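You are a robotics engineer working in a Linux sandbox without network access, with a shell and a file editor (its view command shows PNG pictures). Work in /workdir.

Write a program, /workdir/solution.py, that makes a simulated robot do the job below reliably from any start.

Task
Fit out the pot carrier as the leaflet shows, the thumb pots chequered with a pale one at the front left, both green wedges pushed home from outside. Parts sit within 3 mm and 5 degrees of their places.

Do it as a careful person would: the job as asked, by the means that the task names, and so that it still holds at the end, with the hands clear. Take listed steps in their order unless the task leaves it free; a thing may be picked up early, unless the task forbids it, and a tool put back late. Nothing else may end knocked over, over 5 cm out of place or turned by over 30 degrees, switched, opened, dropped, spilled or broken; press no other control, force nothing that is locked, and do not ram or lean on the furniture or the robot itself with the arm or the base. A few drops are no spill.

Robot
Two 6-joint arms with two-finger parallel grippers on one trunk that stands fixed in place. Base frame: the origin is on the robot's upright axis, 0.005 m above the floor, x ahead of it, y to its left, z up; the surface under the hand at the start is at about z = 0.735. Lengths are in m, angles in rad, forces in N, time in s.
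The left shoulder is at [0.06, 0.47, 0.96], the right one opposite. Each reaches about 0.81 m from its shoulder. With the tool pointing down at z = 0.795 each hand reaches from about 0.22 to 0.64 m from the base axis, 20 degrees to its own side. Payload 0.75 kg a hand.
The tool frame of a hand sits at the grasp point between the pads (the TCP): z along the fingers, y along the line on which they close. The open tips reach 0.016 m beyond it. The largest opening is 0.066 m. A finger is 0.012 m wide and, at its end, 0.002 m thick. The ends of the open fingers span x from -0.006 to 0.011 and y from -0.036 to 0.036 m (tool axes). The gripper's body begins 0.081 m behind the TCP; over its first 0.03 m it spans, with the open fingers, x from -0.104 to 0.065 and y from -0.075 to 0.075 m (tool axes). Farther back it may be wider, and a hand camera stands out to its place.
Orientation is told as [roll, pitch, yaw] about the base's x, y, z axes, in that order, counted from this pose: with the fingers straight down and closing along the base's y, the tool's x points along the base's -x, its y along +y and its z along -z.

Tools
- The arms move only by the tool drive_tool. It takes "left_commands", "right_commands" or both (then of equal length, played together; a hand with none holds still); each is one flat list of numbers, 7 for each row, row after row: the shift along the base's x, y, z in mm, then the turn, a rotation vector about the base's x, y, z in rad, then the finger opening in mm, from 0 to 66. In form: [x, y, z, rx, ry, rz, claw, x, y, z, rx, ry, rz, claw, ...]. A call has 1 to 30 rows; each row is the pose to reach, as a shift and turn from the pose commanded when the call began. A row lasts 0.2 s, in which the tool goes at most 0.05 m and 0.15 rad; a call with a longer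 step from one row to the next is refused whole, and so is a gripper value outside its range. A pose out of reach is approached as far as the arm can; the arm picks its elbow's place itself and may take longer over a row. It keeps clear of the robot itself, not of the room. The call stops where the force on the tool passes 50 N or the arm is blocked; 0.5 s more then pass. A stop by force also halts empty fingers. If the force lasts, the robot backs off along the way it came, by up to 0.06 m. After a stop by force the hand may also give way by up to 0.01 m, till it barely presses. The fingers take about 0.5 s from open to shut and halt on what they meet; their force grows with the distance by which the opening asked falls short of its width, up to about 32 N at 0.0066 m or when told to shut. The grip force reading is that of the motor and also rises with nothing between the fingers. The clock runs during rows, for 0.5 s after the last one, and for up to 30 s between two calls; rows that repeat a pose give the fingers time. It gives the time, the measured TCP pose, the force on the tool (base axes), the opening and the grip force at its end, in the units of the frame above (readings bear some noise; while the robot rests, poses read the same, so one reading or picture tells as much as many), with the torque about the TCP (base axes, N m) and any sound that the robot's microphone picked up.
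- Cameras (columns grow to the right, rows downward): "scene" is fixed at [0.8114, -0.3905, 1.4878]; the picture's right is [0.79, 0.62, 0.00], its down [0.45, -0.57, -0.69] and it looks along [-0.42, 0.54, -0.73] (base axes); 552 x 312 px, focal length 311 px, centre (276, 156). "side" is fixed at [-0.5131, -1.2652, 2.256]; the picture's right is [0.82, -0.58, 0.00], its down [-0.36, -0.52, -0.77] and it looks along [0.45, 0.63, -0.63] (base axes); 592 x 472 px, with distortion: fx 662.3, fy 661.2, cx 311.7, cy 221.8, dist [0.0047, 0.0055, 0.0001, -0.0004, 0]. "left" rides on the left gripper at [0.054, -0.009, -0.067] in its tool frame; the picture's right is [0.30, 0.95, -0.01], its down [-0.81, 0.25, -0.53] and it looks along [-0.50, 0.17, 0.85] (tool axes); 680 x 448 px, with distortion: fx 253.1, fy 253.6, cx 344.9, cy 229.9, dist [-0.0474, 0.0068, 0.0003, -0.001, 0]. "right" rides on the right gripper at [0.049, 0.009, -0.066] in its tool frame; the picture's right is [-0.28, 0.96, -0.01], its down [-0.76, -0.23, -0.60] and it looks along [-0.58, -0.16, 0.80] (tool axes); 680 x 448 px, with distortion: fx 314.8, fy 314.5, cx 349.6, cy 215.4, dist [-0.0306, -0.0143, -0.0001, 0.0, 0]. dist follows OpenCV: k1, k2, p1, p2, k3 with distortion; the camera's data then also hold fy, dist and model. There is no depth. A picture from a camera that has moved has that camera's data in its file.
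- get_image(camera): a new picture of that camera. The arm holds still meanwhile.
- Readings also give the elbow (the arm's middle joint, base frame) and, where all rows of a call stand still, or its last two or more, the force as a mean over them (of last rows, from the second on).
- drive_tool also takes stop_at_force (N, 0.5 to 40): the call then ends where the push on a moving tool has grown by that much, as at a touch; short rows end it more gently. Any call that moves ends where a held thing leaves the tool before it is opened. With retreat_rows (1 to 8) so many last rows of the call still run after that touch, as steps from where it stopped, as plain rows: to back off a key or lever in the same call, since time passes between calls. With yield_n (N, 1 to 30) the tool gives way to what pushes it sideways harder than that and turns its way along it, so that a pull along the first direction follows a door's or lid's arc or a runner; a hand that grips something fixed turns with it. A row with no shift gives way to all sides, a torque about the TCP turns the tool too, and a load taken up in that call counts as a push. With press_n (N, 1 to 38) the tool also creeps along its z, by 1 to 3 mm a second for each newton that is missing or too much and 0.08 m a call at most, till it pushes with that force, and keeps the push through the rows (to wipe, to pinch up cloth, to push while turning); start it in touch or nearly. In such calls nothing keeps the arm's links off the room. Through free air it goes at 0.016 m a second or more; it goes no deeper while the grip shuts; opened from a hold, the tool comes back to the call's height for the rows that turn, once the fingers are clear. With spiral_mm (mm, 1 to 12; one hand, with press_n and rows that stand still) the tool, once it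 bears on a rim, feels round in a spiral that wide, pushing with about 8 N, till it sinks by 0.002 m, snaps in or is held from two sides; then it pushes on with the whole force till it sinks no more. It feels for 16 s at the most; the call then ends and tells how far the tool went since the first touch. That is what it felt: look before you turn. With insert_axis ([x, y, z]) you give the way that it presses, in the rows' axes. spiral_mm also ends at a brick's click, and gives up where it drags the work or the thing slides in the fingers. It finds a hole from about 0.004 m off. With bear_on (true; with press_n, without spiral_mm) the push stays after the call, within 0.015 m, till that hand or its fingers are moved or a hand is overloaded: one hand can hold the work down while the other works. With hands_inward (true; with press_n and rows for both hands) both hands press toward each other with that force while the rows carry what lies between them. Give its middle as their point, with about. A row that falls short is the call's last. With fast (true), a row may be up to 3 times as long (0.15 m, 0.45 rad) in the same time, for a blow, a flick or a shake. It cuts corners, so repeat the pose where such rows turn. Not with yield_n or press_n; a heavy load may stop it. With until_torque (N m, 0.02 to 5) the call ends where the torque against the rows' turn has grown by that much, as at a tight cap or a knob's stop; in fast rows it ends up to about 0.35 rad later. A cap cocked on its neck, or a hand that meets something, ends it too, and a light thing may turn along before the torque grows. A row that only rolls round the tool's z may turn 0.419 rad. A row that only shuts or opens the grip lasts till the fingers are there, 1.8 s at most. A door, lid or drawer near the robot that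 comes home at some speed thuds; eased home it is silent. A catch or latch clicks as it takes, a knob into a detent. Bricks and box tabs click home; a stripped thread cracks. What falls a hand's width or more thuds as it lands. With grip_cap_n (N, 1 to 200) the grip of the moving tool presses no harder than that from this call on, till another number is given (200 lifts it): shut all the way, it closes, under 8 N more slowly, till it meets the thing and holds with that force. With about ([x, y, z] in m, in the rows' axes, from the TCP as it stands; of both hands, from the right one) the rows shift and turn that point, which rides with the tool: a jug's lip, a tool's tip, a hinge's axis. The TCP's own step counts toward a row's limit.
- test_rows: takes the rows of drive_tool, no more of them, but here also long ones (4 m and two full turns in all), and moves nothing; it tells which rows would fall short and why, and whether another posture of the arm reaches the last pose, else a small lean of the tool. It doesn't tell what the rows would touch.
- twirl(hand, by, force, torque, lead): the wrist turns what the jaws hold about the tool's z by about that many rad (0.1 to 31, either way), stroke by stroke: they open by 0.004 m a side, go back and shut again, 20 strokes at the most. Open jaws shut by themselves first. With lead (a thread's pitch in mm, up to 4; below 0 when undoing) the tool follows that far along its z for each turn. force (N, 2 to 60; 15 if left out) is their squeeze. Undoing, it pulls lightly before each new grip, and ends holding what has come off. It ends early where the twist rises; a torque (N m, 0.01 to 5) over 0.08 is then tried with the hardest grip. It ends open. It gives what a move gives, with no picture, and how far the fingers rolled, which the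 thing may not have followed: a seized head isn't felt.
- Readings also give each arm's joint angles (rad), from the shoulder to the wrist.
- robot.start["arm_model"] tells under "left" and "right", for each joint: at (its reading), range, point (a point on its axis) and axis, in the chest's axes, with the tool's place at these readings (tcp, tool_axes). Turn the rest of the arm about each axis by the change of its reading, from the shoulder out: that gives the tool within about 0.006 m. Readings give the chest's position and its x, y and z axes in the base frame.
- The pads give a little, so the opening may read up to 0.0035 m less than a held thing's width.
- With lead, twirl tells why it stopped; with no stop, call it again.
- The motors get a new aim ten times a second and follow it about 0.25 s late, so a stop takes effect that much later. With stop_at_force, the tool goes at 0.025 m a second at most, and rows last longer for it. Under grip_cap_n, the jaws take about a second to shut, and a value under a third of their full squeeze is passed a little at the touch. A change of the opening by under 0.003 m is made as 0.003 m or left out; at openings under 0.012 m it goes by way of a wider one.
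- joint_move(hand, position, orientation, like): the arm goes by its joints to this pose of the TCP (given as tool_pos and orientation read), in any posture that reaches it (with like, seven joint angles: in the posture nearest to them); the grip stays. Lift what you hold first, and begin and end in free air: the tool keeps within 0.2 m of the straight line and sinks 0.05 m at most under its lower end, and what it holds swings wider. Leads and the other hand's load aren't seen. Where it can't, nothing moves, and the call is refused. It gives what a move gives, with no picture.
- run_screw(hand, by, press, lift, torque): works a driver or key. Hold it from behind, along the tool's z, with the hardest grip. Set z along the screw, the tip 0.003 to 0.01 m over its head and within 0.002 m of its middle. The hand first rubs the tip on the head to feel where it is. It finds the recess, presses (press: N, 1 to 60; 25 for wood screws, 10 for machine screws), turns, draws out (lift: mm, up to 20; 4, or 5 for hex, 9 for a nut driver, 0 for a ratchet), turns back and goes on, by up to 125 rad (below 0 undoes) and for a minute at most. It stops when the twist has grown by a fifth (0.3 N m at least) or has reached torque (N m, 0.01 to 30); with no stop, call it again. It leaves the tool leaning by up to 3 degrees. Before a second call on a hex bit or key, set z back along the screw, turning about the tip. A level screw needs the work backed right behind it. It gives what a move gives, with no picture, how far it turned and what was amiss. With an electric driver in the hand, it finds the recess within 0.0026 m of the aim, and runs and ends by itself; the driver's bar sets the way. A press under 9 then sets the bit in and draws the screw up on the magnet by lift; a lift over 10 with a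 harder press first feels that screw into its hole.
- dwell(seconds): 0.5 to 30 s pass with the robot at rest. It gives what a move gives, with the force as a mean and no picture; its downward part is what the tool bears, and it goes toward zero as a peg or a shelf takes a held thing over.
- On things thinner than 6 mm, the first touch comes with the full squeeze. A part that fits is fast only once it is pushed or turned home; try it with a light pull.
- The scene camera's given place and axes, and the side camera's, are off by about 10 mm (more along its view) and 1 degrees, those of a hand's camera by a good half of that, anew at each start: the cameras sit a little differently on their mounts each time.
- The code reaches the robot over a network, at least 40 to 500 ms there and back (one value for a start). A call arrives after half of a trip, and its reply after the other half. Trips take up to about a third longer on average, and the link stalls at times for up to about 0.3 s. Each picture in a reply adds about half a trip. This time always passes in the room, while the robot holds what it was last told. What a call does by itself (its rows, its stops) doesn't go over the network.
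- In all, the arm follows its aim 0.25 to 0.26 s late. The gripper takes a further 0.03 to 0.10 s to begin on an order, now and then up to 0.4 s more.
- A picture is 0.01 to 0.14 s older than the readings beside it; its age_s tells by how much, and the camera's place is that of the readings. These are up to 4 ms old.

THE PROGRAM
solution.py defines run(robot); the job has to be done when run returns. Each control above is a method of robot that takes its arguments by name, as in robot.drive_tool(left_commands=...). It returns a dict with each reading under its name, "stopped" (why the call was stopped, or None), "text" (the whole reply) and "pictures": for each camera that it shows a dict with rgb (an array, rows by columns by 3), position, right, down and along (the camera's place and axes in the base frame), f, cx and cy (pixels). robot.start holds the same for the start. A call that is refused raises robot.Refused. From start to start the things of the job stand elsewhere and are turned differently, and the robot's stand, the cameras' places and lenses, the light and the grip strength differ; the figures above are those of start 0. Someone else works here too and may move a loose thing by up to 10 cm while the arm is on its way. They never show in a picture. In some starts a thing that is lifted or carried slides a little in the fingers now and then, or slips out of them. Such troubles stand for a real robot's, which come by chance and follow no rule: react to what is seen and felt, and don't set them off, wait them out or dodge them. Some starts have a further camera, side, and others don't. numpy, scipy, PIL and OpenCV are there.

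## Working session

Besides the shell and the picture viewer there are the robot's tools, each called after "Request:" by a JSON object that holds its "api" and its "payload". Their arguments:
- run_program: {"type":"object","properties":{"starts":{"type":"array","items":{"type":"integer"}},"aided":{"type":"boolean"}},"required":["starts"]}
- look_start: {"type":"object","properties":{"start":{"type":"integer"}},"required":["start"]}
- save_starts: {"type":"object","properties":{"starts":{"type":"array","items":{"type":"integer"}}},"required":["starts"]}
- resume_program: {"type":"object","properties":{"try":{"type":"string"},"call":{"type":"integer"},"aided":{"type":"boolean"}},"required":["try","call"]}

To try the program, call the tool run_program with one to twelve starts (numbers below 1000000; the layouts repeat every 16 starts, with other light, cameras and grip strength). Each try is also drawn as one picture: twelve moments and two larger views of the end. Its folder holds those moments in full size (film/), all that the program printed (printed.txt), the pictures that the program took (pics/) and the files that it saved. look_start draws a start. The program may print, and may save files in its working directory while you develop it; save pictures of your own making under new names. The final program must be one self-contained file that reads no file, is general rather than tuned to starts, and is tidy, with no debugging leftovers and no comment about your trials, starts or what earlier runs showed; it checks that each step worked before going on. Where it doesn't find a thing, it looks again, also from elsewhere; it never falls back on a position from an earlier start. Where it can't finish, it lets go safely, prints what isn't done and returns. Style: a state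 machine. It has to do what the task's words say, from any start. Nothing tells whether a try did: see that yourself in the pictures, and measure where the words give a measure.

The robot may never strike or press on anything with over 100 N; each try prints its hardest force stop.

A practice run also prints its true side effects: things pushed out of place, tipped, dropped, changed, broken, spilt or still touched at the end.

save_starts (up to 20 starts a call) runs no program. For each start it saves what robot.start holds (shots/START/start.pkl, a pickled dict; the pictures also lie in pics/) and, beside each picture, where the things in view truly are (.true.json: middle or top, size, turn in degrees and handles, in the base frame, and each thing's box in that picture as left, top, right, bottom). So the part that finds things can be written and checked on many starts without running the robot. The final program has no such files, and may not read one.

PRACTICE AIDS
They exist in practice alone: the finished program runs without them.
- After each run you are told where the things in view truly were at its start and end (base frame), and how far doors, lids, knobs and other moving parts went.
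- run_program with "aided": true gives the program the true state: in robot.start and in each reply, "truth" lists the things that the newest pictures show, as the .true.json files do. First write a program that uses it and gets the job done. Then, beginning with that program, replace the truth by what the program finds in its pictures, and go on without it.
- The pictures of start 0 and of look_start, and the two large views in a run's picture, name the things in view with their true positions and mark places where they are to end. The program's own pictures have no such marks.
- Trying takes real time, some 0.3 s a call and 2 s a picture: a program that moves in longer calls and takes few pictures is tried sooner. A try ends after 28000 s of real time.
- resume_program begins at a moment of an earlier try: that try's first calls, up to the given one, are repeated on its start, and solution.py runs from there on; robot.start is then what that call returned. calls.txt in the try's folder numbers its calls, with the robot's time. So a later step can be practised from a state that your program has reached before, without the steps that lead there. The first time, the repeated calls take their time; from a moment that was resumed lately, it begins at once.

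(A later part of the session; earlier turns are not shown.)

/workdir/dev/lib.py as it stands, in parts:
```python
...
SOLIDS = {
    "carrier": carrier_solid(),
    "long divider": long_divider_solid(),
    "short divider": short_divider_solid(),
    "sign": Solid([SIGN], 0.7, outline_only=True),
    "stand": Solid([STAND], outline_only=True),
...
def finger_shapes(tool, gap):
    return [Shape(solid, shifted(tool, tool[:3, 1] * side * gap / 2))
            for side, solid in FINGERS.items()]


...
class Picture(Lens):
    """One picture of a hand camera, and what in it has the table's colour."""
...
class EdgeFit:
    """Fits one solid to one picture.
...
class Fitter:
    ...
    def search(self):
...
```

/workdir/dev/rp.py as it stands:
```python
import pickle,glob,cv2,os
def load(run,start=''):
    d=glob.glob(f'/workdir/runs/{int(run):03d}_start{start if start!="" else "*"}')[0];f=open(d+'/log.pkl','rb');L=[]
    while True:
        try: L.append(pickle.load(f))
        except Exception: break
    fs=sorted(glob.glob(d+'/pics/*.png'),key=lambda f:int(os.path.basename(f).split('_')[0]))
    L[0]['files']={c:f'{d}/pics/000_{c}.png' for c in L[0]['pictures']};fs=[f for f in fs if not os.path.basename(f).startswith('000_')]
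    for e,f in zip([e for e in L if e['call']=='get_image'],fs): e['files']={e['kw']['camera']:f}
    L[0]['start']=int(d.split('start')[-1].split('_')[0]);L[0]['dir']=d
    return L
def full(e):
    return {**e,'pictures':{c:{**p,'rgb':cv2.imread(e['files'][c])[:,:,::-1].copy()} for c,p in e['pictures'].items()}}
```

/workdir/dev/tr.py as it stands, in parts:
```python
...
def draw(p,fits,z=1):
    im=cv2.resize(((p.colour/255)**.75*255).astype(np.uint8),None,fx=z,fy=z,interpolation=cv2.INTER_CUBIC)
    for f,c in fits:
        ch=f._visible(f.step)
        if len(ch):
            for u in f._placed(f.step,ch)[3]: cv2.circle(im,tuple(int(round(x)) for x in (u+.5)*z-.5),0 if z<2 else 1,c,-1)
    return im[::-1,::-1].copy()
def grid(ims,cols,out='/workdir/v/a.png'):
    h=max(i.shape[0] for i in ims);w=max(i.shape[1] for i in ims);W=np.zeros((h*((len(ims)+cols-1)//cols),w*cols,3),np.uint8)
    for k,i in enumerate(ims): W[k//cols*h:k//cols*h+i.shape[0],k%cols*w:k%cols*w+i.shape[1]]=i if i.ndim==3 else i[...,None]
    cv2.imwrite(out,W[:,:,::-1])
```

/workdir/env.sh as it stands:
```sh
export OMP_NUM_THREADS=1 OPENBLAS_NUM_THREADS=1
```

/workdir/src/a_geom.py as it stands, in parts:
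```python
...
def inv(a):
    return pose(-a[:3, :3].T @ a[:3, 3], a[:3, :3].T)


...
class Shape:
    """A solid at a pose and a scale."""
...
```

```bash
cd /workdir/runs && cut -c1-150 008_start15/trace.txt | sed -n 12,75p
```

```text
22 CHOOSE cpu 25
22 PICK long divider -> long divider left at [0.58  0.421 0.742] x -19 tilt 0 slack 0 open 33 cpu 26
26   look l lo0.96/420 tool[3.5 4.1 -157.7 | 1.2 -1.1 0.2]
28   look l lo0.89/420 tool[1.0 2.1 -29.2 | -1.1 -0.0 0.1]
30   look l lo0.90/420 tool[1.2 -0.2 -28.2 | -0.1 0.1 -0.0]
32   look l lo0.89/420 tool[0.3 0.2 0.3 | 0.2 0.3 0.1]
35   look l lo0.89/403 [291.9 -97.6 31.2 | -0.6 -0.6 -15.9] in[-0.3 -0.1 -0.8 | 0.1 -0.7 -0.0] gap 6.2
35 CARRY cpu 27
37   look l ca0.84/420 lo0.80/403 [1.8 -0.0 176.9 | -1.8 -1.1 0.0] in[-0.4 -0.2 -0.7 | 0.1 -0.7 -0.1] gap 6.2 car 462.1 136.6 -94.2
39   look r ca0.85/420 lo0.92/420 [2.1 0.0 176.2 | -6.4 -0.6 0.8] in[-1.0 -0.1 -0.4 | 4.7 -0.2 -0.9] gap 6.2 car 462.2 136.5 -94.1
41   look l ca0.87/420 lo0.73/395 [-1.2 -1.5 48.8 | 3.9 -0.0 -0.8] in[-0.4 -0.0 -0.6 | 0.3 -0.3 -0.4] gap 6.2 car 462.2 136.5 -94.2
42   look r ca0.86/420 lo0.85/420 [-1.2 -1.5 48.6 | 3.9 -0.0 -0.8] in[-0.4 -0.0 -0.5 | 0.3 -0.2 -0.4] gap 6.2 car 462.3 136.5 -94.1
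42 FIT cpu 28
44   look l ca0.87/420 lo0.81/406 [-2.2 -0.5 31.8 | -0.1 -0.0 0.1] in[-0.4 -0.1 -0.6 | 0.1 -0.4 -0.3] gap 6.2 car 462.3 136.5 -94.1
45   look r ca0.84/420 lo0.84/420 [-2.2 -0.5 32.0 | -0.1 0.1 0.1] in[-0.3 -0.1 -0.7 | 0.1 -0.3 -0.3] gap 6.2 car 462.3 136.4 -94.1
47   look l ca0.90/420 lo0.79/404 [0.3 -0.6 35.6 | -0.2 0.0 0.1] in[-0.3 -0.1 -0.7 | 0.1 -0.4 -0.3] gap 6.2 car 462.4 136.3 -94.1
48   look r ca0.84/420 lo0.79/420 [0.3 -0.5 36.0 | -0.2 0.1 0.1] in[-0.3 -0.1 -1.0 | 0.1 -0.4 -0.3] gap 6.2 car 462.4 136.3 -94.1
50   look l ca0.89/420 lo0.78/403 [-0.0 -0.0 34.5 | -0.0 -0.1 0.0] in[-0.3 -0.1 -0.9 | 0.0 -0.4 -0.2] gap 6.2 car 462.1 136.6 -94.2
51   look r ca0.84/420 lo0.79/420 [-0.3 -0.1 34.4 | 0.0 0.2 0.0] in[-0.1 -0.2 -0.9 | 0.0 -0.1 -0.3] gap 6.2 car 462.1 136.6 -94.2
51  feed
53   look l ca0.89/420 lo0.78/403 [-0.8 -0.1 26.2 | -0.3 0.1 -0.3] in[-0.1 -0.2 -0.9 | -0.0 -0.3 -0.3] gap 6.2 car 462.2 136.5 -94.2
54   look r ca0.85/420 lo0.85/420 [-0.7 -0.0 26.5 | -0.4 -0.3 -0.3] in[-0.2 -0.1 -0.9 | 0.0 -0.7 -0.2] gap 6.2 car 462.2 136.5 -94.2
56   look l ca0.92/420 lo0.82/403 [-0.5 0.1 15.1 | -0.3 -0.0 -0.1] in[-0.2 -0.2 -0.9 | 0.0 -0.8 -0.2] gap 6.2 car 462.3 136.6 -94.2
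57   look r ca0.85/420 lo0.82/420 [0.5 0.4 15.0 | 2.4 -0.1 -0.1] in[-1.1 -0.0 -0.9 | -2.7 -0.8 -0.3] gap 6.2 car 462.3 136.8 -94.2
59   look l ca0.90/420 lo0.82/398 [-0.4 -0.0 2.8 | -2.6 0.2 -0.1] in[-0.5 -0.0 -0.8 | -0.2 -0.9 -0.3] gap 6.2 car 462.3 136.9 -94.3
60   look r ca0.88/420 lo0.80/374 [-0.5 -0.1 2.8 | -2.6 0.2 -0.1] in[-0.5 -0.1 -0.8 | -0.2 -0.9 -0.3] gap 6.2 car 462.3 137.2 -94.3
62   look l ca0.90/420 lo0.82/404 [0.5 0.4 -0.1 | -0.2 0.0 -0.1] in[-0.4 -0.1 -0.9 | -0.3 -1.0 -0.3] gap 6.2 car 462.5 137.2 -94.4
63   look r ca0.87/420 lo0.85/353 [0.6 0.4 -0.1 | -0.2 -0.0 -0.1] in[-0.4 -0.1 -0.9 | -0.3 -1.0 -0.3] gap 6.2 car 462.8 137.2 -94.4
63 RELEASE cpu 30
66 CHECK cpu 31
67   look l ca0.88/420 lo0.90/420 [0.4 0.2 -0.2 | -0.2 -0.1 0.0] car 462.8 137.1 -94.4
68   look r ca0.87/420 lo0.87/388 [0.4 0.2 -0.1 | -0.1 -0.0 0.0] car 462.9 137.2 -94.5
68 CHOOSE cpu 31
68 PICK middle short divider -> middle short divider left at [0.271 0.257 0.742] x 29 tilt 10 slack 0 open 33 cpu 35
71   look l sh0.94/249 tool[30.1 3.9 -167.2 | -0.1 -0.2 -0.0]
73   look l sh0.88/420 tool[6.1 0.5 -33.4 | -0.6 -0.4 0.2]
75   look l sh0.92/420 tool[-0.5 -1.1 -2.2 | 0.1 0.1 0.3]
77   look l sh0.92/420 tool[-0.7 -1.2 -1.4 | 0.0 -0.0 0.3]
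79   look l sh0.91/420 tool[0.3 -1.3 0.1 | 0.2 0.2 0.2]
81   look l sh0.88/420 tool[-0.3 -0.4 0.1 | 0.0 -0.0 0.2]
84   look l sh0.92/203 [-201.7 105.9 31.5 | 0.1 0.0 84.6] in[0.1 0.1 0.2 | -0.2 0.1 -0.4] gap 6.2
84 CARRY cpu 36
86   look l ca0.90/420 sh0.82/213 [-1.8 -0.5 165.7 | -1.4 1.4 1.5] in[0.3 0.1 0.1 | -0.3 0.4 -0.5] gap 6.2 car 463.4 137.1 -94.5
88   look r ca0.93/420 po!0.61/65 sh0.89/303 [-1.9 -0.3 166.4 | -1.6 1.5 1.5] in[0.4 -0.0 -0.5 | -0.4 0.3 -0.5] gap 6.2 car 463.3 137.1 -94.5
90   look l ca0.91/420 sh0.89/214 [0.9 -1.6 44.1 | -0.4 -0.2 0.5] in[0.5 -0.1 -0.5 | -0.3 0.3 -0.4] gap 6.2 car 463.3 137.1 -94.5
91   look r ca0.92/420 sh0.86/275 [1.0 -1.6 44.3 | -0.4 -0.2 0.5] in[0.5 -0.1 -0.6 | -0.3 0.4 -0.4] gap 6.2 car 463.2 137.2 -94.6
91 FIT cpu 37
93   look l ca0.92/420 sh0.93/215 [1.2 0.6 33.2 | 0.1 -0.4 -0.1] in[0.5 -0.1 -0.6 | -0.3 0.4 -0.4] gap 6.2 car 463.2 137.1 -94.6
94   look r ca0.93/420 sh0.80/278 [1.1 0.6 33.4 | 0.1 -0.3 -0.1] in[0.5 -0.1 -0.7 | -0.3 0.2 -0.4] gap 6.2 car 463.2 137.1 -94.6
96   look l ca0.90/420 sh0.91/214 [-0.6 0.1 33.8 | 0.2 -0.2 -0.1] in[0.5 -0.1 -0.7 | -0.3 0.3 -0.4] gap 6.2 car 463.2 137.3 -94.6
97   look r ca0.91/420 sh0.81/278 [-0.6 0.1 33.9 | 0.2 -0.1 -0.1] in[0.5 -0.1 -0.8 | -0.3 0.2 -0.4] gap 6.2 car 463.2 137.2 -94.6
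97  feed
99   look l ca0.90/420 sh0.94/214 [-0.1 -0.1 25.7 | 0.0 0.0 -0.0] in[0.5 -0.1 -0.8 | -0.3 0.2 -0.3] gap 6.2 car 463.1 137.2 -94.6
100   look r ca0.91/420 sh0.82/261 [-0.0 -0.1 25.6 | 0.0 -0.0 0.0] in[0.5 -0.1 -0.8 | -0.3 0.3 -0.4] gap 6.2 car 463.1 137.2 -94.6
102   look l ca0.92/420 sh0.92/187 [0.3 0.3 13.2 | 0.2 0.1 -0.1] in[0.6 -0.1 -0.8 | -0.3 0.2 -0.3] gap 6.2 car 463.2 137.2 -94.6
103   look r ca0.94/420 sh0.85/204 [0.4 -0.2 12.9 | -2.4 -0.1 0.5] in[0.6 -0.2 -0.6 | -2.7 0.5 -1.4] gap 6.2 car 463.2 137.2 -94.6
105   look l ca0.93/420 sh0.93/180 [1.2 0.1 4.9 | 2.4 0.2 -0.2] in[2.3 -0.2 -0.9 | -0.4 0.4 -0.3] gap 6.2 car 463.2 137.2 -94.6
106   look r ca0.93/420 sh0.78/162 [0.4 -0.2 4.5 | 0.9 -0.2 0.5] in[1.5 -0.3 -0.9 | -1.7 0.7 -1.2] gap 6.2 car 463.4 137.1 -94.7
108   look l ca0.92/420 sh0.97/167 [0.8 0.3 0.3 | 2.0 0.0 -0.3] in[1.1 -0.1 -0.9 | -0.4 0.5 -0.2] gap 6.2 car 463.5 137.1 -94.7
109   look r ca0.94/420 sh0.78/152 [0.8 0.3 0.2 | 2.0 0.1 -0.3] in[1.0 -0.1 -0.8 | -0.4 0.5 -0.2] gap 6.2 car 463.6 137.0 -94.7
109 RELEASE cpu 39
112 CHECK cpu 39
113   look l ca0.92/420 sh0.98/388 [1.4 0.6 2.1 | -0.8 -1.2 0.1] car 463.7 137.1 -94.7
114   look r ca0.93/420 sh0.88/176 [0.9 3.5 1.0 | -4.2 -0.2 0.8] car 463.7 137.0 -94.8
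```

```bash
cd /workdir && cat > dev/tv.py <<'E'
# tv.py run start from to : compact trace
import sys,re,glob
d=glob.glob(f'/workdir/runs/{int(sys.argv[1]):03d}_start{sys.argv[2]}')[0];a,b=(int(sys.argv[3]),int(sys.argv[4])) if len(sys.argv)>3 else (0,10**6)
for l in open(d+'/trace.txt'):
    n=int(l.split()[0])
    if len(sys.argv)<=3 and not re.search('PICK|TROUBLE|SEARCH|PRESS|REVIEW|FINISH|HAND|NOTE',l): continue
    if a<=n<=b: print(re.sub(r' +',' ',re.sub(r'cpu \d+|look','',l)).replace(' 0.',' .').replace('-0.','-.').replace(' | ','|').strip()[:170])
E
cat > dev/ov.py <<'E'
# ov.py run start n[,n...] [zoom] [cols]: pictures with the believed edges
from tr import *
import rp
L=rp.load(sys.argv[1],sys.argv[2]);f=open(L[0]['dir']+'/snaps.pkl','rb');S={}
while True:
    try: s=pickle.load(f);S[s['n']]=s
    except Exception: break
ims=[];z=float(sys.argv[4]) if len(sys.argv)>4 else 1
for a in sys.argv[3].split(','):
    n=int(a.rstrip('p'));e=[e for e in L if e['n']==n][0];c=e['kw']['camera'];p=Picture(rp.full(e)['pictures'][c]);s=S[n];F=[]
    sh=[Shape(SOLIDS[k],inv(s['camera'])@T,s['scale']) for k,T,_ in s['bodies']];fi=[(x,0) for T,g in s['hands'].values() for x in finger_shapes(inv(s['camera'])@T,g)]
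    for (k,T,seen),me in zip(s['bodies'],sh):
        if a[-1]!='p': F.append((EdgeFit(p,SOLIDS[k],me.place,s['scale'],[(x,0) for x in sh if x is not me]+fi),(0,0,255) if k=='carrier' else (255,0,0) if seen else (255,255,0)))
    im=draw(p,F,z);cv2.putText(im,a,(3,15),0,.5,(255,255,0));ims.append(im)
grid(ims,int(sys.argv[5]) if len(sys.argv)>5 else 2)
E
. env.sh; python3 dev/tv.py 8 15; python3 dev/tv.py 8 2;  python3 dev/tv.py 8 11
```

```text
22 PICK long divider -> long divider left at [0.58 .421 .742] x -19 tilt 0 slack 0 open 33
68 PICK middle short divider -> middle short divider left at [0.271 .257 .742] x 29 tilt 10 slack 0 open 33
118 PICK left short divider -> left short divider left at [0.357 .574 .741] x -20 tilt 30 slack 0 open 33
175 PICK right short divider -> right short divider left at [0.572 .123 .741] x 20 tilt 30 slack 0 open 33
233 PICK sign -> sign left at [0.311 .466 .744] x 0 tilt 10 slack 0 open 30
280 PICK sign -> sign left at [0.392 .149 .734] x -13 tilt 10 slack 10 open 30
300 TROUBLE the sign is not in the fingers
301 SEARCH
311 PICK sign -> sign left at [0.204 .04 .742] x 0 tilt 10 slack 0 open 30
319 TROUBLE the sign doesn't show between the fingers
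320 PICK sign -> sign left at [0.207 .042 .745] x 0 tilt 10 slack 0 open 30
328 TROUBLE the sign is no longer where it was
329 SEARCH
340 SEARCH
364 PICK sign -> sign left at [ .217 -.074 .741] x 0 tilt 10 slack 0 open 22
372 TROUBLE the sign is no longer where it was
374 SEARCH
384 PICK sign -> sign left at [ .195 -.051 .741] x 0 tilt 0 slack 0 open 30
400 TROUBLE the sign doesn't show between the fingers
401 FINISH
22 PICK long divider -> long divider left at [0.449 .424 .749] x 20 tilt 0 slack 0 open 34
69 PICK middle short divider -> middle short divider left at [0.392 .474 .749] x -22 tilt 10 slack 0 open 34
120 PICK left short divider -> left short divider left at [0.614 .486 .746] x -30 tilt 20 slack 0 open 34
168 PICK right short divider -> right short divider left at [0.379 .586 .746] x -30 tilt 20 slack 0 open 34
250 TROUBLE the short divider is not in the fingers
252 SEARCH
263 SEARCH
286 PICK right short divider -> right short divider left at [0.616 .089 .745] x 30 tilt 20 slack -28 open 34
336 TROUBLE the short divider is not in the fingers
337 SEARCH
337 SEARCH
337 TROUBLE the left arm has no free way
338 SEARCH
344 TROUBLE the left arm has no free way
345 SEARCH
345 TROUBLE the left arm has no free way
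346 SEARCH
346 FINISH
346 TROUBLE the left arm has no free way
22 PICK long divider -> long divider left at [0.414 .453 .751] x -42 tilt 0 slack 0 open 34
73 PICK middle short divider -> middle short divider left at [0.409 .497 .752] x 22 tilt 0 slack 0 open 34
129 PICK middle short divider -> middle short divider left at [0.478 .258 .753] x -22 tilt 10 slack 0 open 34
209 PICK middle short divider -> middle short divider left at [0.476 .265 .755] x -22 tilt 10 slack 0 open 34
271 PICK left short divider -> left short divider left at [0.333 .617 .748] x -22 tilt 30 slack 0 open 34
409 TROUBLE the left short divider won't go in
418 PICK left short divider -> left short divider left at [0.479 .289 .748] x -22 tilt 30 slack -10 open 34
552 TROUBLE the left short divider won't go in
562 PICK left short divider -> left short divider left at [0.503 .268 .759] x -22 tilt 30 slack 0 open 34
602 PICK left short divider -> left short divider left at [0.522 .258 .756] x -22 tilt 30 slack 0 open 34
643 TROUBLE the short divider can't be seen against the carrier
654 TROUBLE the left short divider doesn't show in its seat
654 SEARCH
663 PICK left short divider -> left short divider left at [0.585 .335 .748] x 22 tilt 30 slack 0 open 34
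671 TROUBLE the short divider is no longer where it was
672 SEARCH
682 PICK left short divider -> left short divider left at [0.691 .377 .748] x -22 tilt 30 slack 0 open 34
689 TROUBLE the short divider is no longer where it was
690 SEARCH
699 SEARCH
703 TROUBLE the left arm was stopped on its way
704 SEARCH
725 FINISH
```

View /workdir/runs/008_start2/film.png

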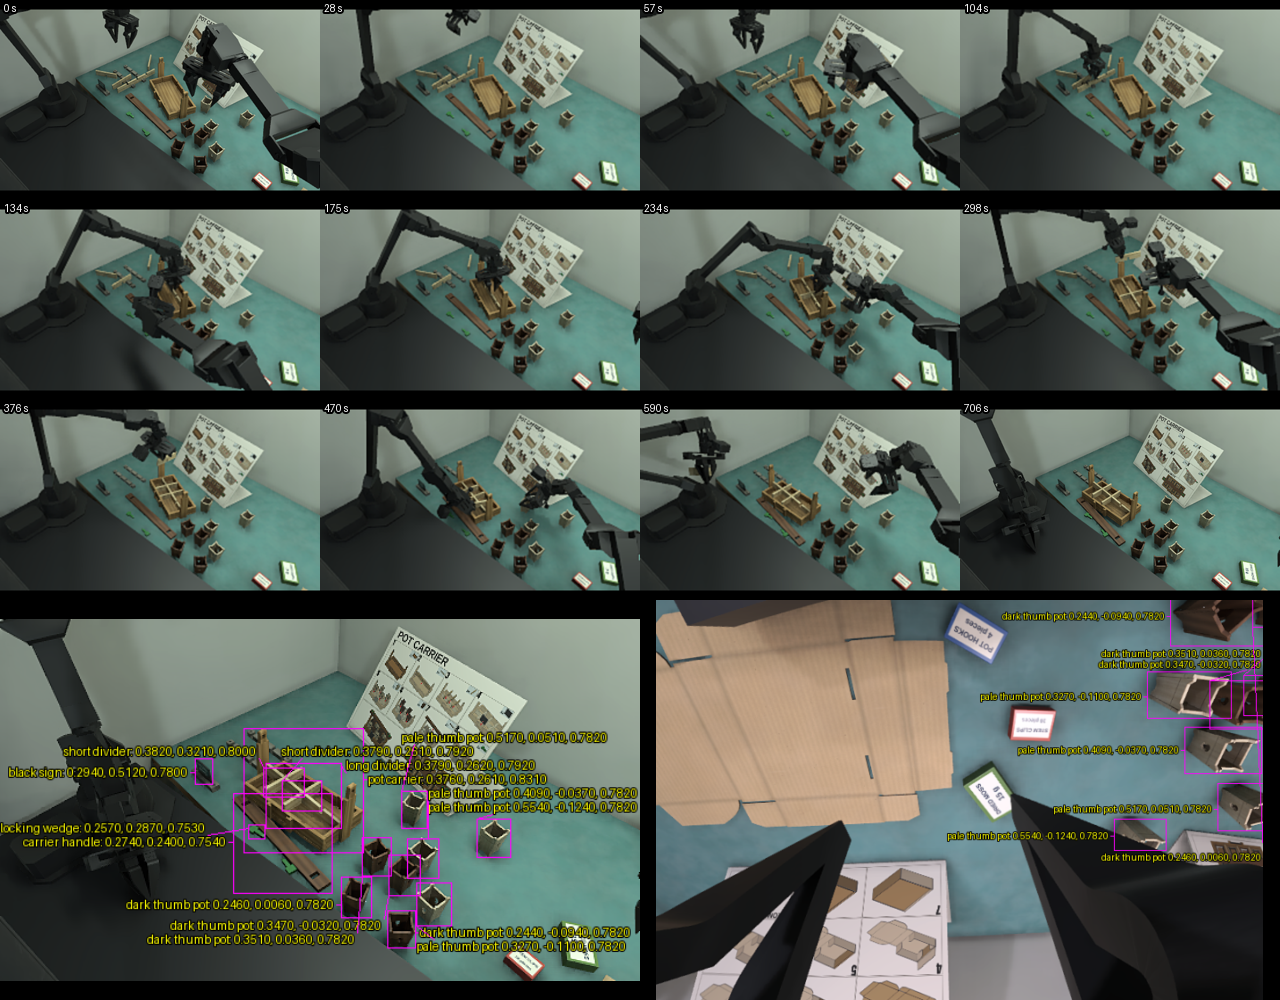

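```bash
cd /workdir && . env.sh; python3 dev/tv.py 8 2 180 232 | sed 's/gap 6.[0-9] //'; echo; python3 dev/tv.py 8 11 95 129| sed 's/gap 6.[0-9] //'
```

```text
180 l sh0.96/325 [257.9 -340.0 30.9|-5.7 3.3 -37.8] in[0.1 .4 -.5|-5.9 -1.3 -2.1] gap 6.7
180 CARRY
183 l ca0.91/420 sh1.00/293 [0.5 2.1 162.0|1.3 5.7 2.1] in[-1.0 1.0 2.8|-5.6 -6.2 -2.9] car 475.1 217.4 -118.2
186 r ca0.91/420 sh0.87/381 [-.4 4.6 164.4|3.3 5.7 4.2] in[-1.5 -.2 .3|-3.1 -6.4 -4.1] car 475.2 217.6 -118.2
188 l ca0.87/377 sh0.99/312 [-.8 -4.7 48.4|-1.8 1.0 -2.4] in[-.6 1.0 3.0|-5.6 -6.4 -2.9] car 475.2 217.5 -118.2
189 r ca0.92/395 sh0.88/342 [-1.4 -2.9 50.6|5.3 1.4 -1.5] in[-.1 .3 .6|1.3 -7.0 -1.0] car 475.2 217.5 -118.2
189 FIT
191 l ca0.90/339 sh1.00/309 [0.4 -2.1 34.0|-7.1 -1.2 -.9] in[-.9 1.0 3.2|-5.6 -5.9 -2.9] car 475.2 217.6 -118.2
192 r ca0.91/397 sh0.74/351 [2.4 -2.2 37.0|-10.2 -.3 .2] in[2.6 1.3 1.1|-8.1 -6.8 -5.2] car 475.2 217.5 -118.2
194 l ca0.93/320 sh0.98/196 [-4.1 -3.2 30.9|-1.0 .9 -1.7] in[2.5 1.1 2.1|-8.9 -6.6 -4.2] car 475.2 217.4 -118.2
195 r ca0.94/404 sh0.90/336 [-7.3 -.4 30.8|9.2 1.1 -.5] in[-.5 .1 .9|1.0 -7.1 -1.3] car 475.2 217.5 -118.2
197 l ca0.90/344 sh0.98/335 [1.4 -1.0 35.6|-5.9 -.8 -1.0] in[-.7 1.0 3.1|-5.6 -6.3 -2.9] car 475.2 217.6 -118.2
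198 r ca0.91/390 sh0.82/341 [2.2 -.9 38.5|-9.2 -.4 -1.1] in[1.4 .6 .8|-8.7 -6.6 -4.1] car 475.2 217.6 -118.2
200 l ca0.92/322 sh0.98/196 [-2.7 -1.2 30.9|-.5 1.0 -.1] in[1.2 .9 1.5|-8.5 -6.7 -4.0] car 475.2 217.5 -118.2
201 r ca0.93/401 sh0.88/334 [-4.4 1.4 31.0|9.2 1.4 1.0] in[-.3 .1 .8|.9 -7.2 -1.2] car 475.2 217.5 -118.2
203 l ca0.89/344 sh1.00/322 [1.2 -1.8 35.0|-6.0 -.9 -1.0] in[-.6 1.0 3.1|-5.6 -6.2 -2.9] car 475.2 217.6 -118.2
204 r ca0.92/394 sh0.82/344 [1.9 -1.6 37.9|-9.4 -.4 -.8] in[1.5 .6 .8|-8.6 -6.7 -4.4] car 475.2 217.6 -118.2
204 feed
206 l ca0.88/327 sh0.97/191 [-1.5 -2.8 30.3|-.3 .5 .1] in[1.1 1.0 1.4|-8.4 -6.8 -4.7] car 475.2 217.5 -118.2
207 r ca0.94/404 sh0.81/326 [-2.1 -2.0 29.5|7.6 2.3 -1.0] in[0.8 .5 1.1|-1.6 -8.6 -.5] car 475.2 217.5 -118.2
209 l ca0.89/321 sh1.00/374 [-.1 -1.2 21.5|-4.9 6.6 .4] in[-.4 1.1 3.5|-5.6 -15.1 -3.4] car 475.3 217.4 -118.1
210 r ca0.92/419 sh0.93/285 [-1.8 .5 23.7|2.0 8.3 .9] in[-.1 .5 .2|.9 -16.8 -1.0] car 475.6 217.3 -117.9
210 rock
212 l ca0.95/337 sh0.98/417 [-2.3 -2.6 22.5|-8.2 6.6 .5] in[-1.3 1.0 2.6|-5.4 -21.4 -4.5] car 472.5 216.8 -118.8
213 r ca0.93/420 sh0.92/295 [-3.0 -.6 24.6|-.3 7.5 1.0] in[-.3 .4 .1|1.9 -22.4 -1.3] car 472.7 217.0 -118.7
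213 rock
215 l ca0.94/336 sh0.97/416 [-2.3 -2.7 20.9|-8.9 8.1 .4] in[-1.2 1.1 2.6|-5.4 -21.9 -4.5] car 470.6 217.1 -119.3
216 r ca0.91/420 sh0.92/282 [-3.5 -.5 22.9|-.7 9.2 .9] in[-.6 .3 -.0|2.1 -23.1 -1.2] car 470.7 216.9 -119.3
218 l ca0.94/337 sh0.97/416 [-8.8 -2.7 20.9|-8.9 9.2 .5] in[-5.9 1.1 -1.7|-5.5 -22.7 -4.3] car 469.8 217.0 -119.6
219 r ca0.93/420 sh0.90/267 [-3.8 -.5 22.1|-.8 10.2 1.1] in[-.6 .5 -.3|2.1 -23.7 -1.2] car 469.6 216.9 -119.6
221 l ca0.87/336 sh0.84/419 [-2.3 -.4 18.9|-1.1 10.2 .4] in[-1.0 -.0 .1|.8 -23.8 -1.3] car 460.6 226.0 -118.1
222 r ca0.93/420 sh0.89/223 [-3.0 .2 18.9|.2 13.0 1.2] in[-.3 .0 -1.2|2.3 -26.6 -1.4] car 460.5 225.9 -118.0
224 l ca0.79/322 sh0.89/414 [-2.0 -.5 17.7|-.6 11.9 .3] in[-.0 -.1 -.3|.7 -23.9 -.8] car 454.2 236.8 -116.2
225 r ca0.93/420 sh0.90/200 [-2.1 -.3 18.3|-.4 12.8 .0] in[0.5 -.3 -1.0|.7 -24.8 -.6] car 453.8 237.0 -116.1
227 l ca0.78/329 sh0.94/389 [-1.7 -.1 15.8|.9 13.8 .7] in[1.7 -.1 -1.7|-.2 -23.9 -.3] car 445.4 247.1 -114.6
228 r ca0.92/420 sh0.96/162 [-2.4 -.0 16.7|1.8 14.9 .5] in[2.0 -.1 -3.0|.5 -24.9 .1] car 445.3 247.3 -114.5
230 l ca0.84/319 sh0.91/415 [-1.3 -.2 14.7|1.2 14.3 .6] in[2.7 .0 -3.7|.0 -24.8 -.1] car 434.3 256.1 -112.7
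231 r ca0.91/420 sh0.93/134 [-1.3 .1 15.7|1.2 14.5 .5] in[3.0 -.1 -4.1|-.1 -24.9 -.1] car 434.1 256.2 -112.6
231 feed

95 l ca0.95/325 sh0.79/200 [1.2 -.7 35.7|-2.6 -.2 .3] in[0.2 -.1 -.2|-.2 -.1 .2] car 478.6 260.0 -79.2
96 r ca0.92/420 sh0.85/308 [1.2 -.1 36.1|1.1 -.3 -.3] in[0.2 .0 -.7|-3.9 -.2 .9] car 478.6 259.9 -79.2
98 l ca0.95/318 sh0.76/200 [0.2 -1.0 35.9|-3.4 .3 .9] in[0.4 -.1 -.5|-.4 .0 .1] car 478.6 260.0 -79.2
99 r ca0.92/420 sh0.84/307 [0.9 -.5 35.6|.0 .1 .1] in[-.2 -.2 -.3|-3.7 -.2 .9] car 478.6 259.9 -79.2
101 l ca0.95/321 sh0.80/195 [-.2 -.4 34.7|-3.9 1.2 1.1] in[-.1 .3 1.3|.2 .9 -.1] car 478.6 259.9 -79.2
102 r ca0.90/420 sh0.88/308 [0.0 .3 35.8|-.5 .1 .3] in[-.3 .2 -.2|-3.2 -.2 .8] car 478.6 259.9 -79.2
102 feed
104 l ca0.93/250 sh0.83/202 [0.7 -.8 28.3|-3.5 .0 .5] in[0.1 -.0 -.3|-.0 .1 .5] car 478.6 259.9 -79.2
105 r ca0.90/420 sh0.83/302 [0.4 -1.2 29.8|-7.4 2.8 .9] in[0.2 -.1 -.7|3.8 2.9 -.0] car 478.6 259.9 -79.2
105 rock
107 l ca0.94/252 sh0.84/211 [-.8 -.2 29.4|3.4 .1 -.9] in[0.2 -.1 -.7|.3 2.9 .7] car 478.5 259.9 -79.2
108 r ca0.91/420 sh0.88/291 [-.8 .0 30.0|6.4 2.4 -.8] in[0.1 -.0 -.4|-2.7 5.2 .7] car 478.5 259.9 -79.2
108 rock
110 l ca0.97/280 sh0.81/207 [-.4 .5 28.5|-2.4 .1 .3] in[0.2 .0 -.4|-.2 5.3 .3] car 478.5 259.9 -79.2
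111 r ca0.92/420 sh0.89/292 [0.1 1.2 28.4|.5 .0 -.5] in[-.3 .2 -.2|-3.1 5.3 1.2] car 478.5 259.8 -79.2
113 l ca0.94/174 sh0.85/213 [0.4 .2 17.2|-2.8 .0 .1] in[0.1 .0 -.3|-.2 5.4 .5] car 478.5 259.7 -79.2
114 r ca0.93/420 sh0.87/241 [0.5 .7 17.4|.5 .1 -.1] in[0.0 .1 -.4|-3.5 5.5 .8] car 478.5 259.7 -79.1
116 l ca0.99/122 sh0.83/188 [0.0 -.1 8.7|-2.8 1.7 .2] in[0.3 .1 -.2|-.5 7.2 .2] car 478.6 259.7 -79.2
117 r ca0.91/420 sh0.80/202 [-.0 .0 9.0|-2.7 1.1 -.0] in[0.4 .0 -.6|-.6 6.6 .4] car 478.7 259.6 -79.1
119 l ca1.00/84 sh0.98/167 [-1.2 -.1 -.0|-.5 .1 .4] in[0.3 .1 -.4|-.3 6.6 .1] car 478.7 259.6 -79.1
120 r ca0.92/420 sh0.86/171 [-1.0 -.2 -.1|-.4 -.1 .3] in[0.3 .0 -.4|-.4 6.5 .2] car 478.6 259.7 -79.1
120 RELEASE
123 CHECK
124 l ca0.94/378 sh0.97/251 [1.3 1.1 -1.1|4.7 1.0 .4] car 478.4 259.7 -79.0
125 r ca0.92/420 sh0.92/151 [-.1 1.1 -.3|4.8 -.1 .3] car 478.4 259.7 -79.0
127 l ca0.93/420 sh0.90/283 [2.8 .9 .6|3.4 -1.1 .8] car 478.3 259.5 -79.0
129 l ca0.92/420 sh0.87/381 [-.1 -1.5 -2.9|.2 1.1 -.3] car 478.3 259.5 -79.0
129 CHOOSE
129 PICK middle short divider -> middle short divider left at [0.478 .258 .753] x -22 tilt 10 slack 0 open 34
```

```bash
cd /workdir/dev && . ../env.sh; python3 ov.py 8 2 188,189,188p,189p 1.2; cp ../v/a.png ../v/b.png; python3 ov.py 8 11 98,99,127,129 1.2
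```

```text
(no output)
```

View /workdir/v/b.png

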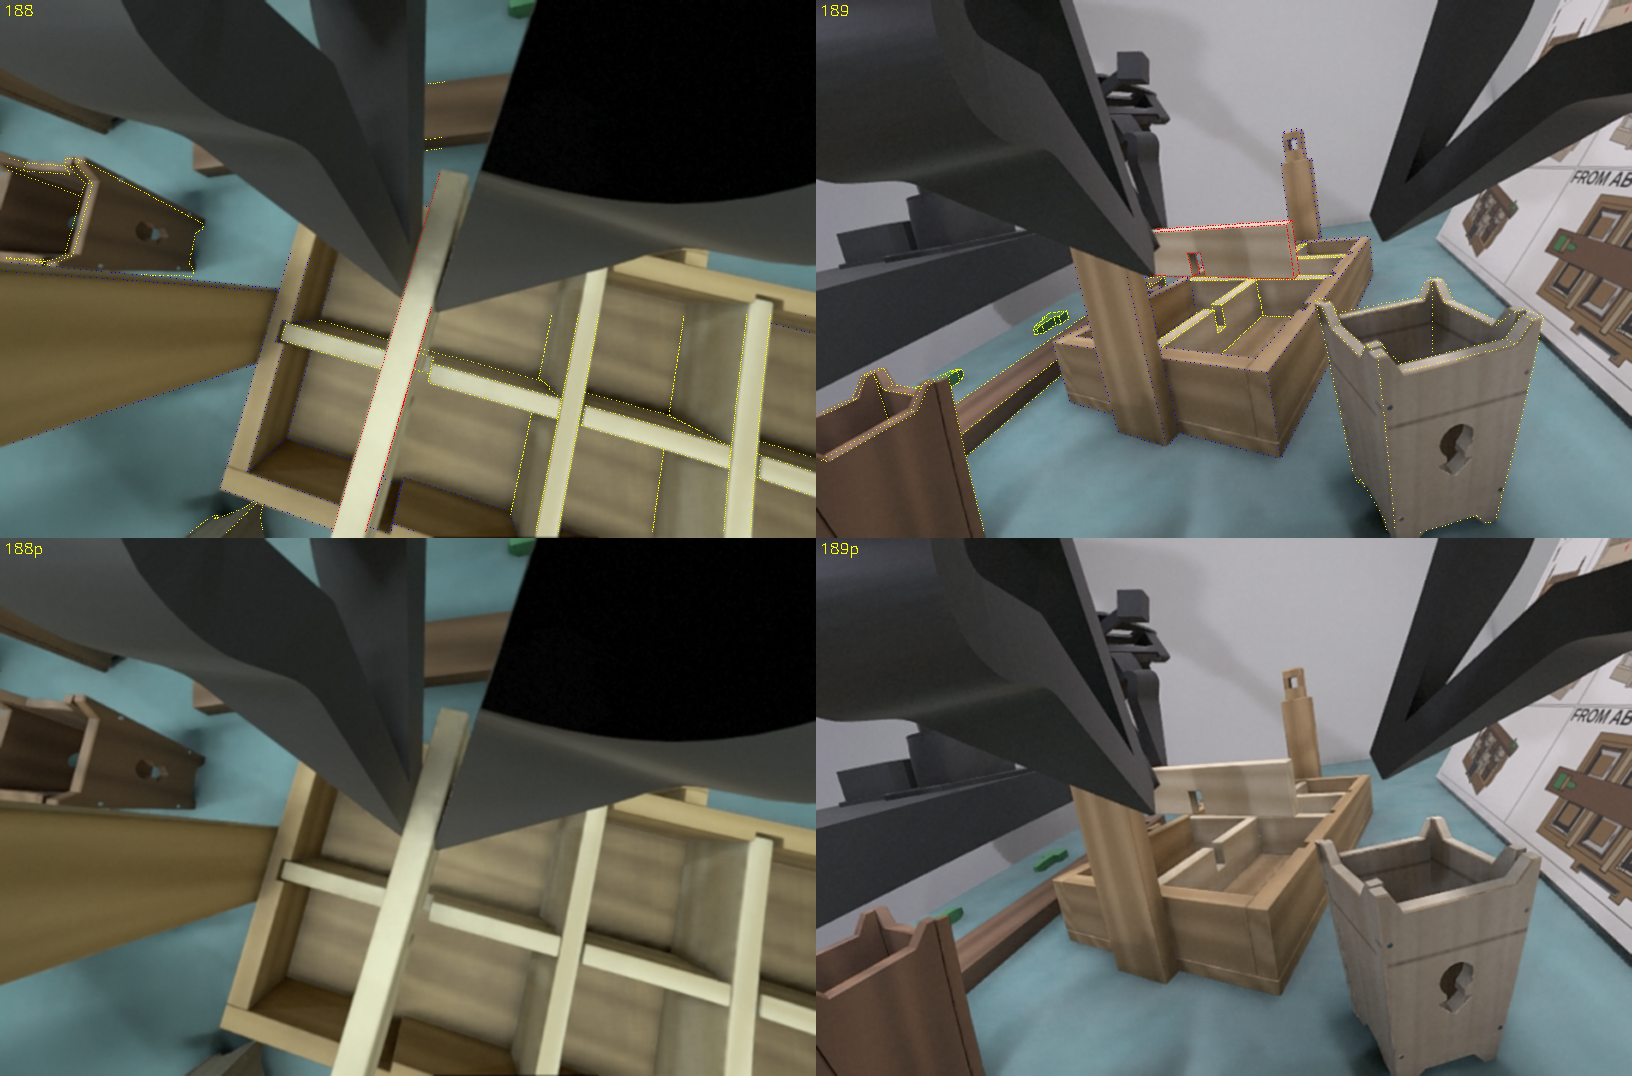

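View /workdir/v/a.png

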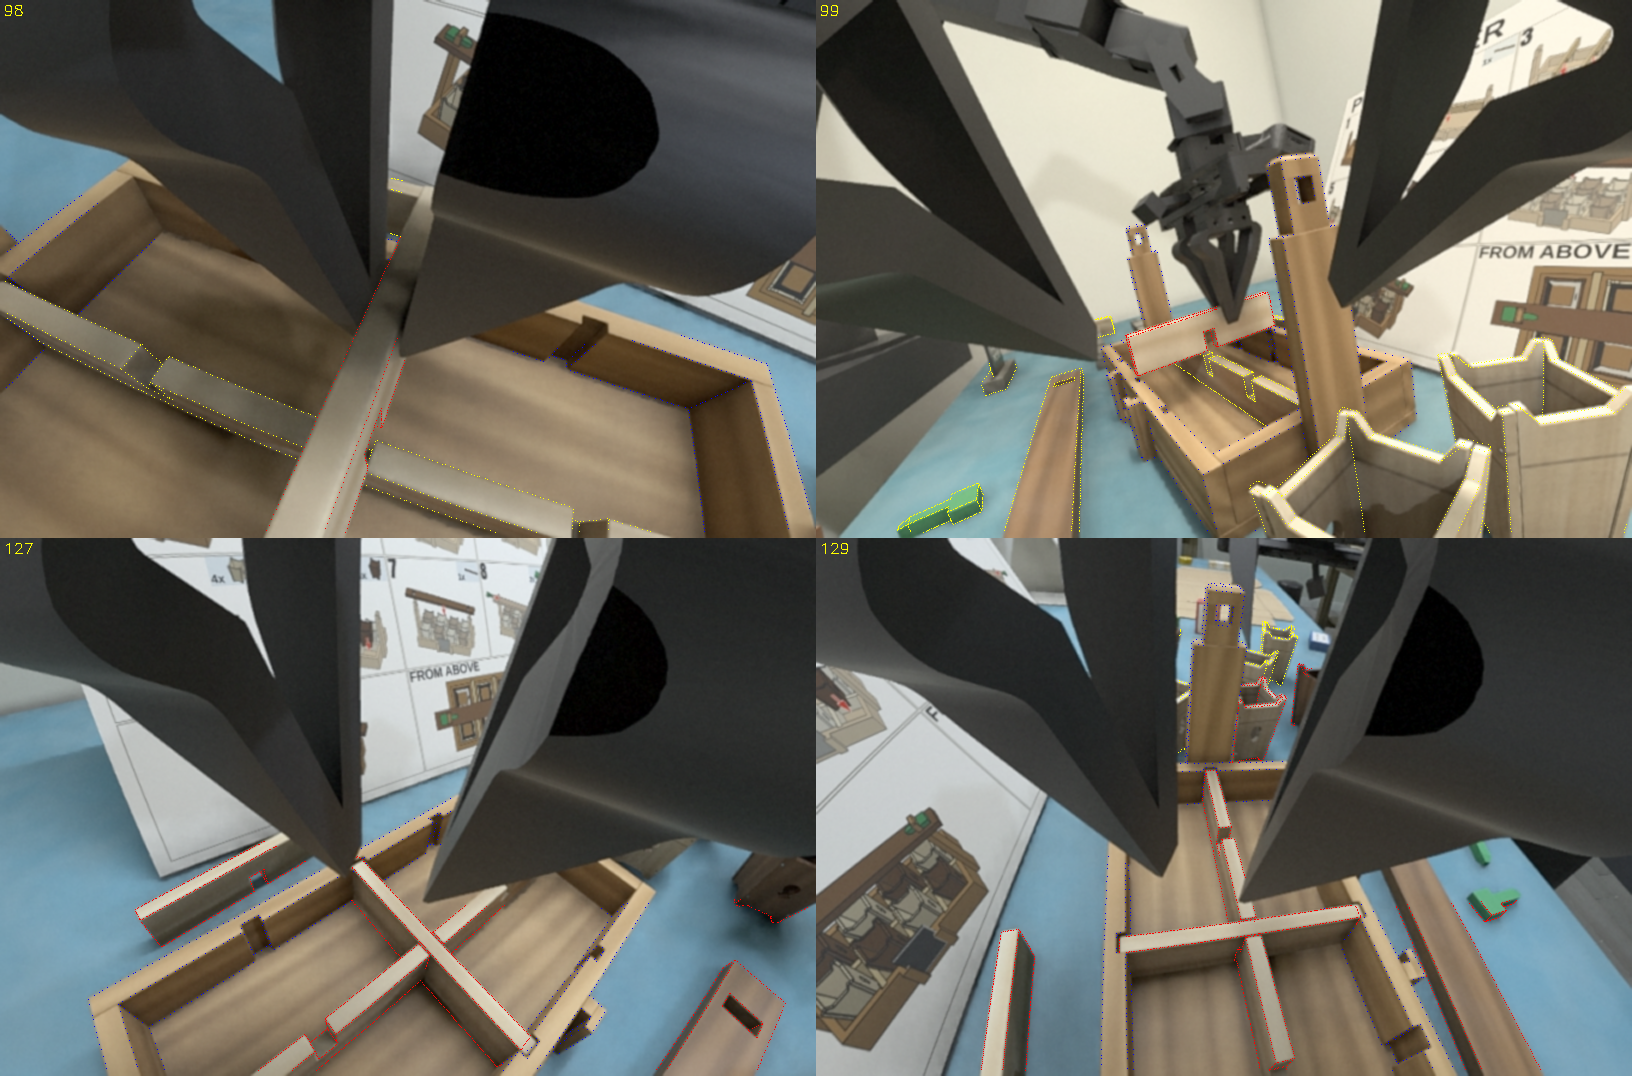

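```bash
cd /workdir && . env.sh; python3 dev/tv.py 8 15 240 280 | sed 's/gap [0-9].[0-9] //;s/car .*//'; echo; python3 dev/tv.py 8 11 283 312| sed 's/gap 6.[0-9] //;s/car .*//'; cd dev; python3 - <<'E'
import rp
for s in (11,15):
    for e in rp.load(8,s):
        if e.get('stopped'): print(s,e['n'],e['stopped'][:150])
E
```

```text
240 l si0.80/115 tool[4.7 2.1 -30.6|1.2 -.7 -.7]
242 l si0.76/115 tool[5.3 1.8 -28.2|.5 .2 .3]
244 l si0.76/139 tool[-14.6 -.3 -3.8|.3 .2 -.5]
246 l si0.77/136 tool[-5.4 1.3 .2|-.7 1.0 -.7]
248 l si0.73/140 tool[-.7 -.4 1.0|.1 .3 -.0]
251 l si0.65/115 [299.6 105.2 36.1|-.8 -4.9 .8] in[2.7 -.9 7.4|1.4 -4.0 -2.1] gap 2.5
251 CARRY
254 l ca0.90/420 si0.72/113 [-1.7 -3.2 167.7|-.2 3.1 .6] in[6.1 -1.5 10.0|-1.4 -.9 -4.2] 
256 l ca0.87/393 si0.73/104 [-.8 -1.7 45.9|.9 -.2 -.3] in[3.4 -2.0 17.3|-2.6 -1.2 -4.6] 
256 FIT
258 l ca0.86/390 si0.85/157 [-.7 -.5 32.2|-.4 -.6 .1] in[1.0 -1.9 25.3|-2.4 -2.0 -4.8] 
260 l ca0.87/402 si0.81/128 [-6.0 -.5 33.5|.1 5.8 -.3] in[4.6 -1.9 33.2|-2.6 3.7 -4.5] 
262 l ca0.88/393 si0.90/133 [-1.2 -.1 34.2|-.2 -1.5 .0] in[4.8 -1.9 41.8|-2.7 2.1 -4.6] 
262 feed
264 l ca0.88/391 si0.87/134 [-.1 -.2 23.4|-.1 .1 .0] in[5.2 -1.9 41.2|-2.6 2.2 -4.4] 
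266 l ca0.86/420 si0.87/130 [-.3 -.2 14.9|.0 -.2 -.2] in[5.7 -2.2 39.5|-2.5 2.1 -4.3] 
268 l ca0.87/401 si0.89/127 [-1.7 -.5 13.4|-.9 3.2 -.2] in[7.6 -3.3 30.8|-1.5 5.6 -4.2] 
268 rock
270 l ca0.86/416 si0.82/110 [-12.2 -.4 7.8|.2 6.0 -1.2] in[15.9 -3.4 34.2|-1.6 11.7 -3.4] 
272 l ca0.92/405 si0.82/130 [-16.7 -.1 -7.7|-.8 9.7 -1.2] in[26.9 -4.5 44.5|-.3 21.5 -2.5] 
272 RELEASE
275 CHECK
276 l ca0.85/420 si0.89/93 [-15.7 -.3 -7.7|-1.1 9.9 -1.0] 
278 l ca0.83/420 si0.79/84 [-15.5 -1.7 -6.1|-2.6 7.3 -1.2] 
280 l ca0.88/420 lo!0.42/420 sh!0.49/166 sh!0.43/142 si0.77/97 [-7.3 -4.9 -8.2|2.2 7.7 4.0] 
280 CHOOSE
280 PICK sign -> sign left at [0.392 .149 .734] x -13 tilt 10 slack 10 open 30

284 l sh0.94/420 tool[2.4 -.6 .4|.0 .6 .4]
287 l sh0.94/226 [65.1 -314.2 26.6|-1.0 -1.2 -14.1] in[-1.6 .0 .4|.4 1.3 -.3] gap 6.7
287 CARRY
290 l ca0.94/420 sh0.86/223 [1.4 -5.4 172.9|.7 1.2 .4] in[-1.6 .1 .3|.4 1.2 -.2] 
292 r ca0.91/420 sh0.95/273 [2.2 -5.0 173.0|.9 2.6 .2] in[-1.1 -.0 -.2|.3 -.4 .1] 
294 l ca0.95/359 sh0.84/224 [-4.3 -.9 48.2|-.2 1.1 -.9] in[-1.1 .0 -.1|.3 -.4 .2] 
295 r ca0.91/420 sh0.88/238 [-4.4 -.8 48.2|-.2 1.0 -.9] in[-1.1 .0 -.1|.3 -.3 .2] 
295 FIT
297 l ca0.96/302 sh0.83/226 [-2.7 -2.5 34.3|-.3 .6 -.4] in[-1.2 .0 -.0|.3 -.3 .2] 
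298 r ca0.91/420 sh0.87/232 [-2.1 -2.2 35.0|2.0 .4 -.6] in[-.4 -.1 -.3|2.2 -.0 1.5] 
300 l ca0.95/313 sh0.88/227 [-2.1 -1.5 34.1|-2.1 1.1 -.4] in[-.5 -.0 .0|.3 -.2 .2] 
301 r ca0.91/420 sh0.87/234 [-2.2 -1.4 34.3|-2.1 1.1 -.4] in[-.5 -.1 -.1|.3 -.2 .3] 
303 l ca0.95/288 sh0.94/225 [-3.7 1.4 31.1|.0 1.1 -.3] in[-.5 -.0 .1|.3 -.2 .2] 
304 r ca0.90/420 sh0.88/230 [-3.8 1.5 31.3|.0 1.1 -.3] in[-.5 -.0 -.1|.3 -.2 .2] 
306 l ca0.96/295 sh0.88/226 [-2.5 -.5 33.1|.1 .5 -.3] in[-.5 .0 .1|.2 -.2 .2] 
307 r ca0.91/420 sh0.88/229 [-2.6 -.4 33.3|.1 .5 -.3] in[-.5 -.0 -.0|.3 -.2 .2] 
309 l ca0.95/291 sh0.89/225 [-3.5 -.3 32.6|.3 1.0 -.4] in[-.5 .0 .1|.2 -.2 .2] 
310 r ca0.91/420 sh0.88/229 [-3.6 -.2 32.8|.3 1.0 -.4] in[-.5 -.0 .0|.2 -.2 .2] 
310 feed
312 l ca0.96/264 sh0.83/226 [-.3 -.8 23.6|.1 5.6 -.1] in[0.6 .2 1.9|.4 -5.1 .0] 
11 591 stopped in row 1 (left hand): the force on the tool passed its limit at 55 N (the readings are from after the stop); the commanded pose is now the mea
11 703 stopped in row 3 (left hand): the force on the tool passed its limit at 53 N (the readings are from after the stop); the commanded pose is now the mea
15 300 stopped in row 5 (left hand): the held thing left the tool; the commanded pose is now the measured one
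15 374 stopped in row 11 (right hand): the force on the tool passed its limit at 69 N (the readings are from after the stop); the commanded pose is now the m
```

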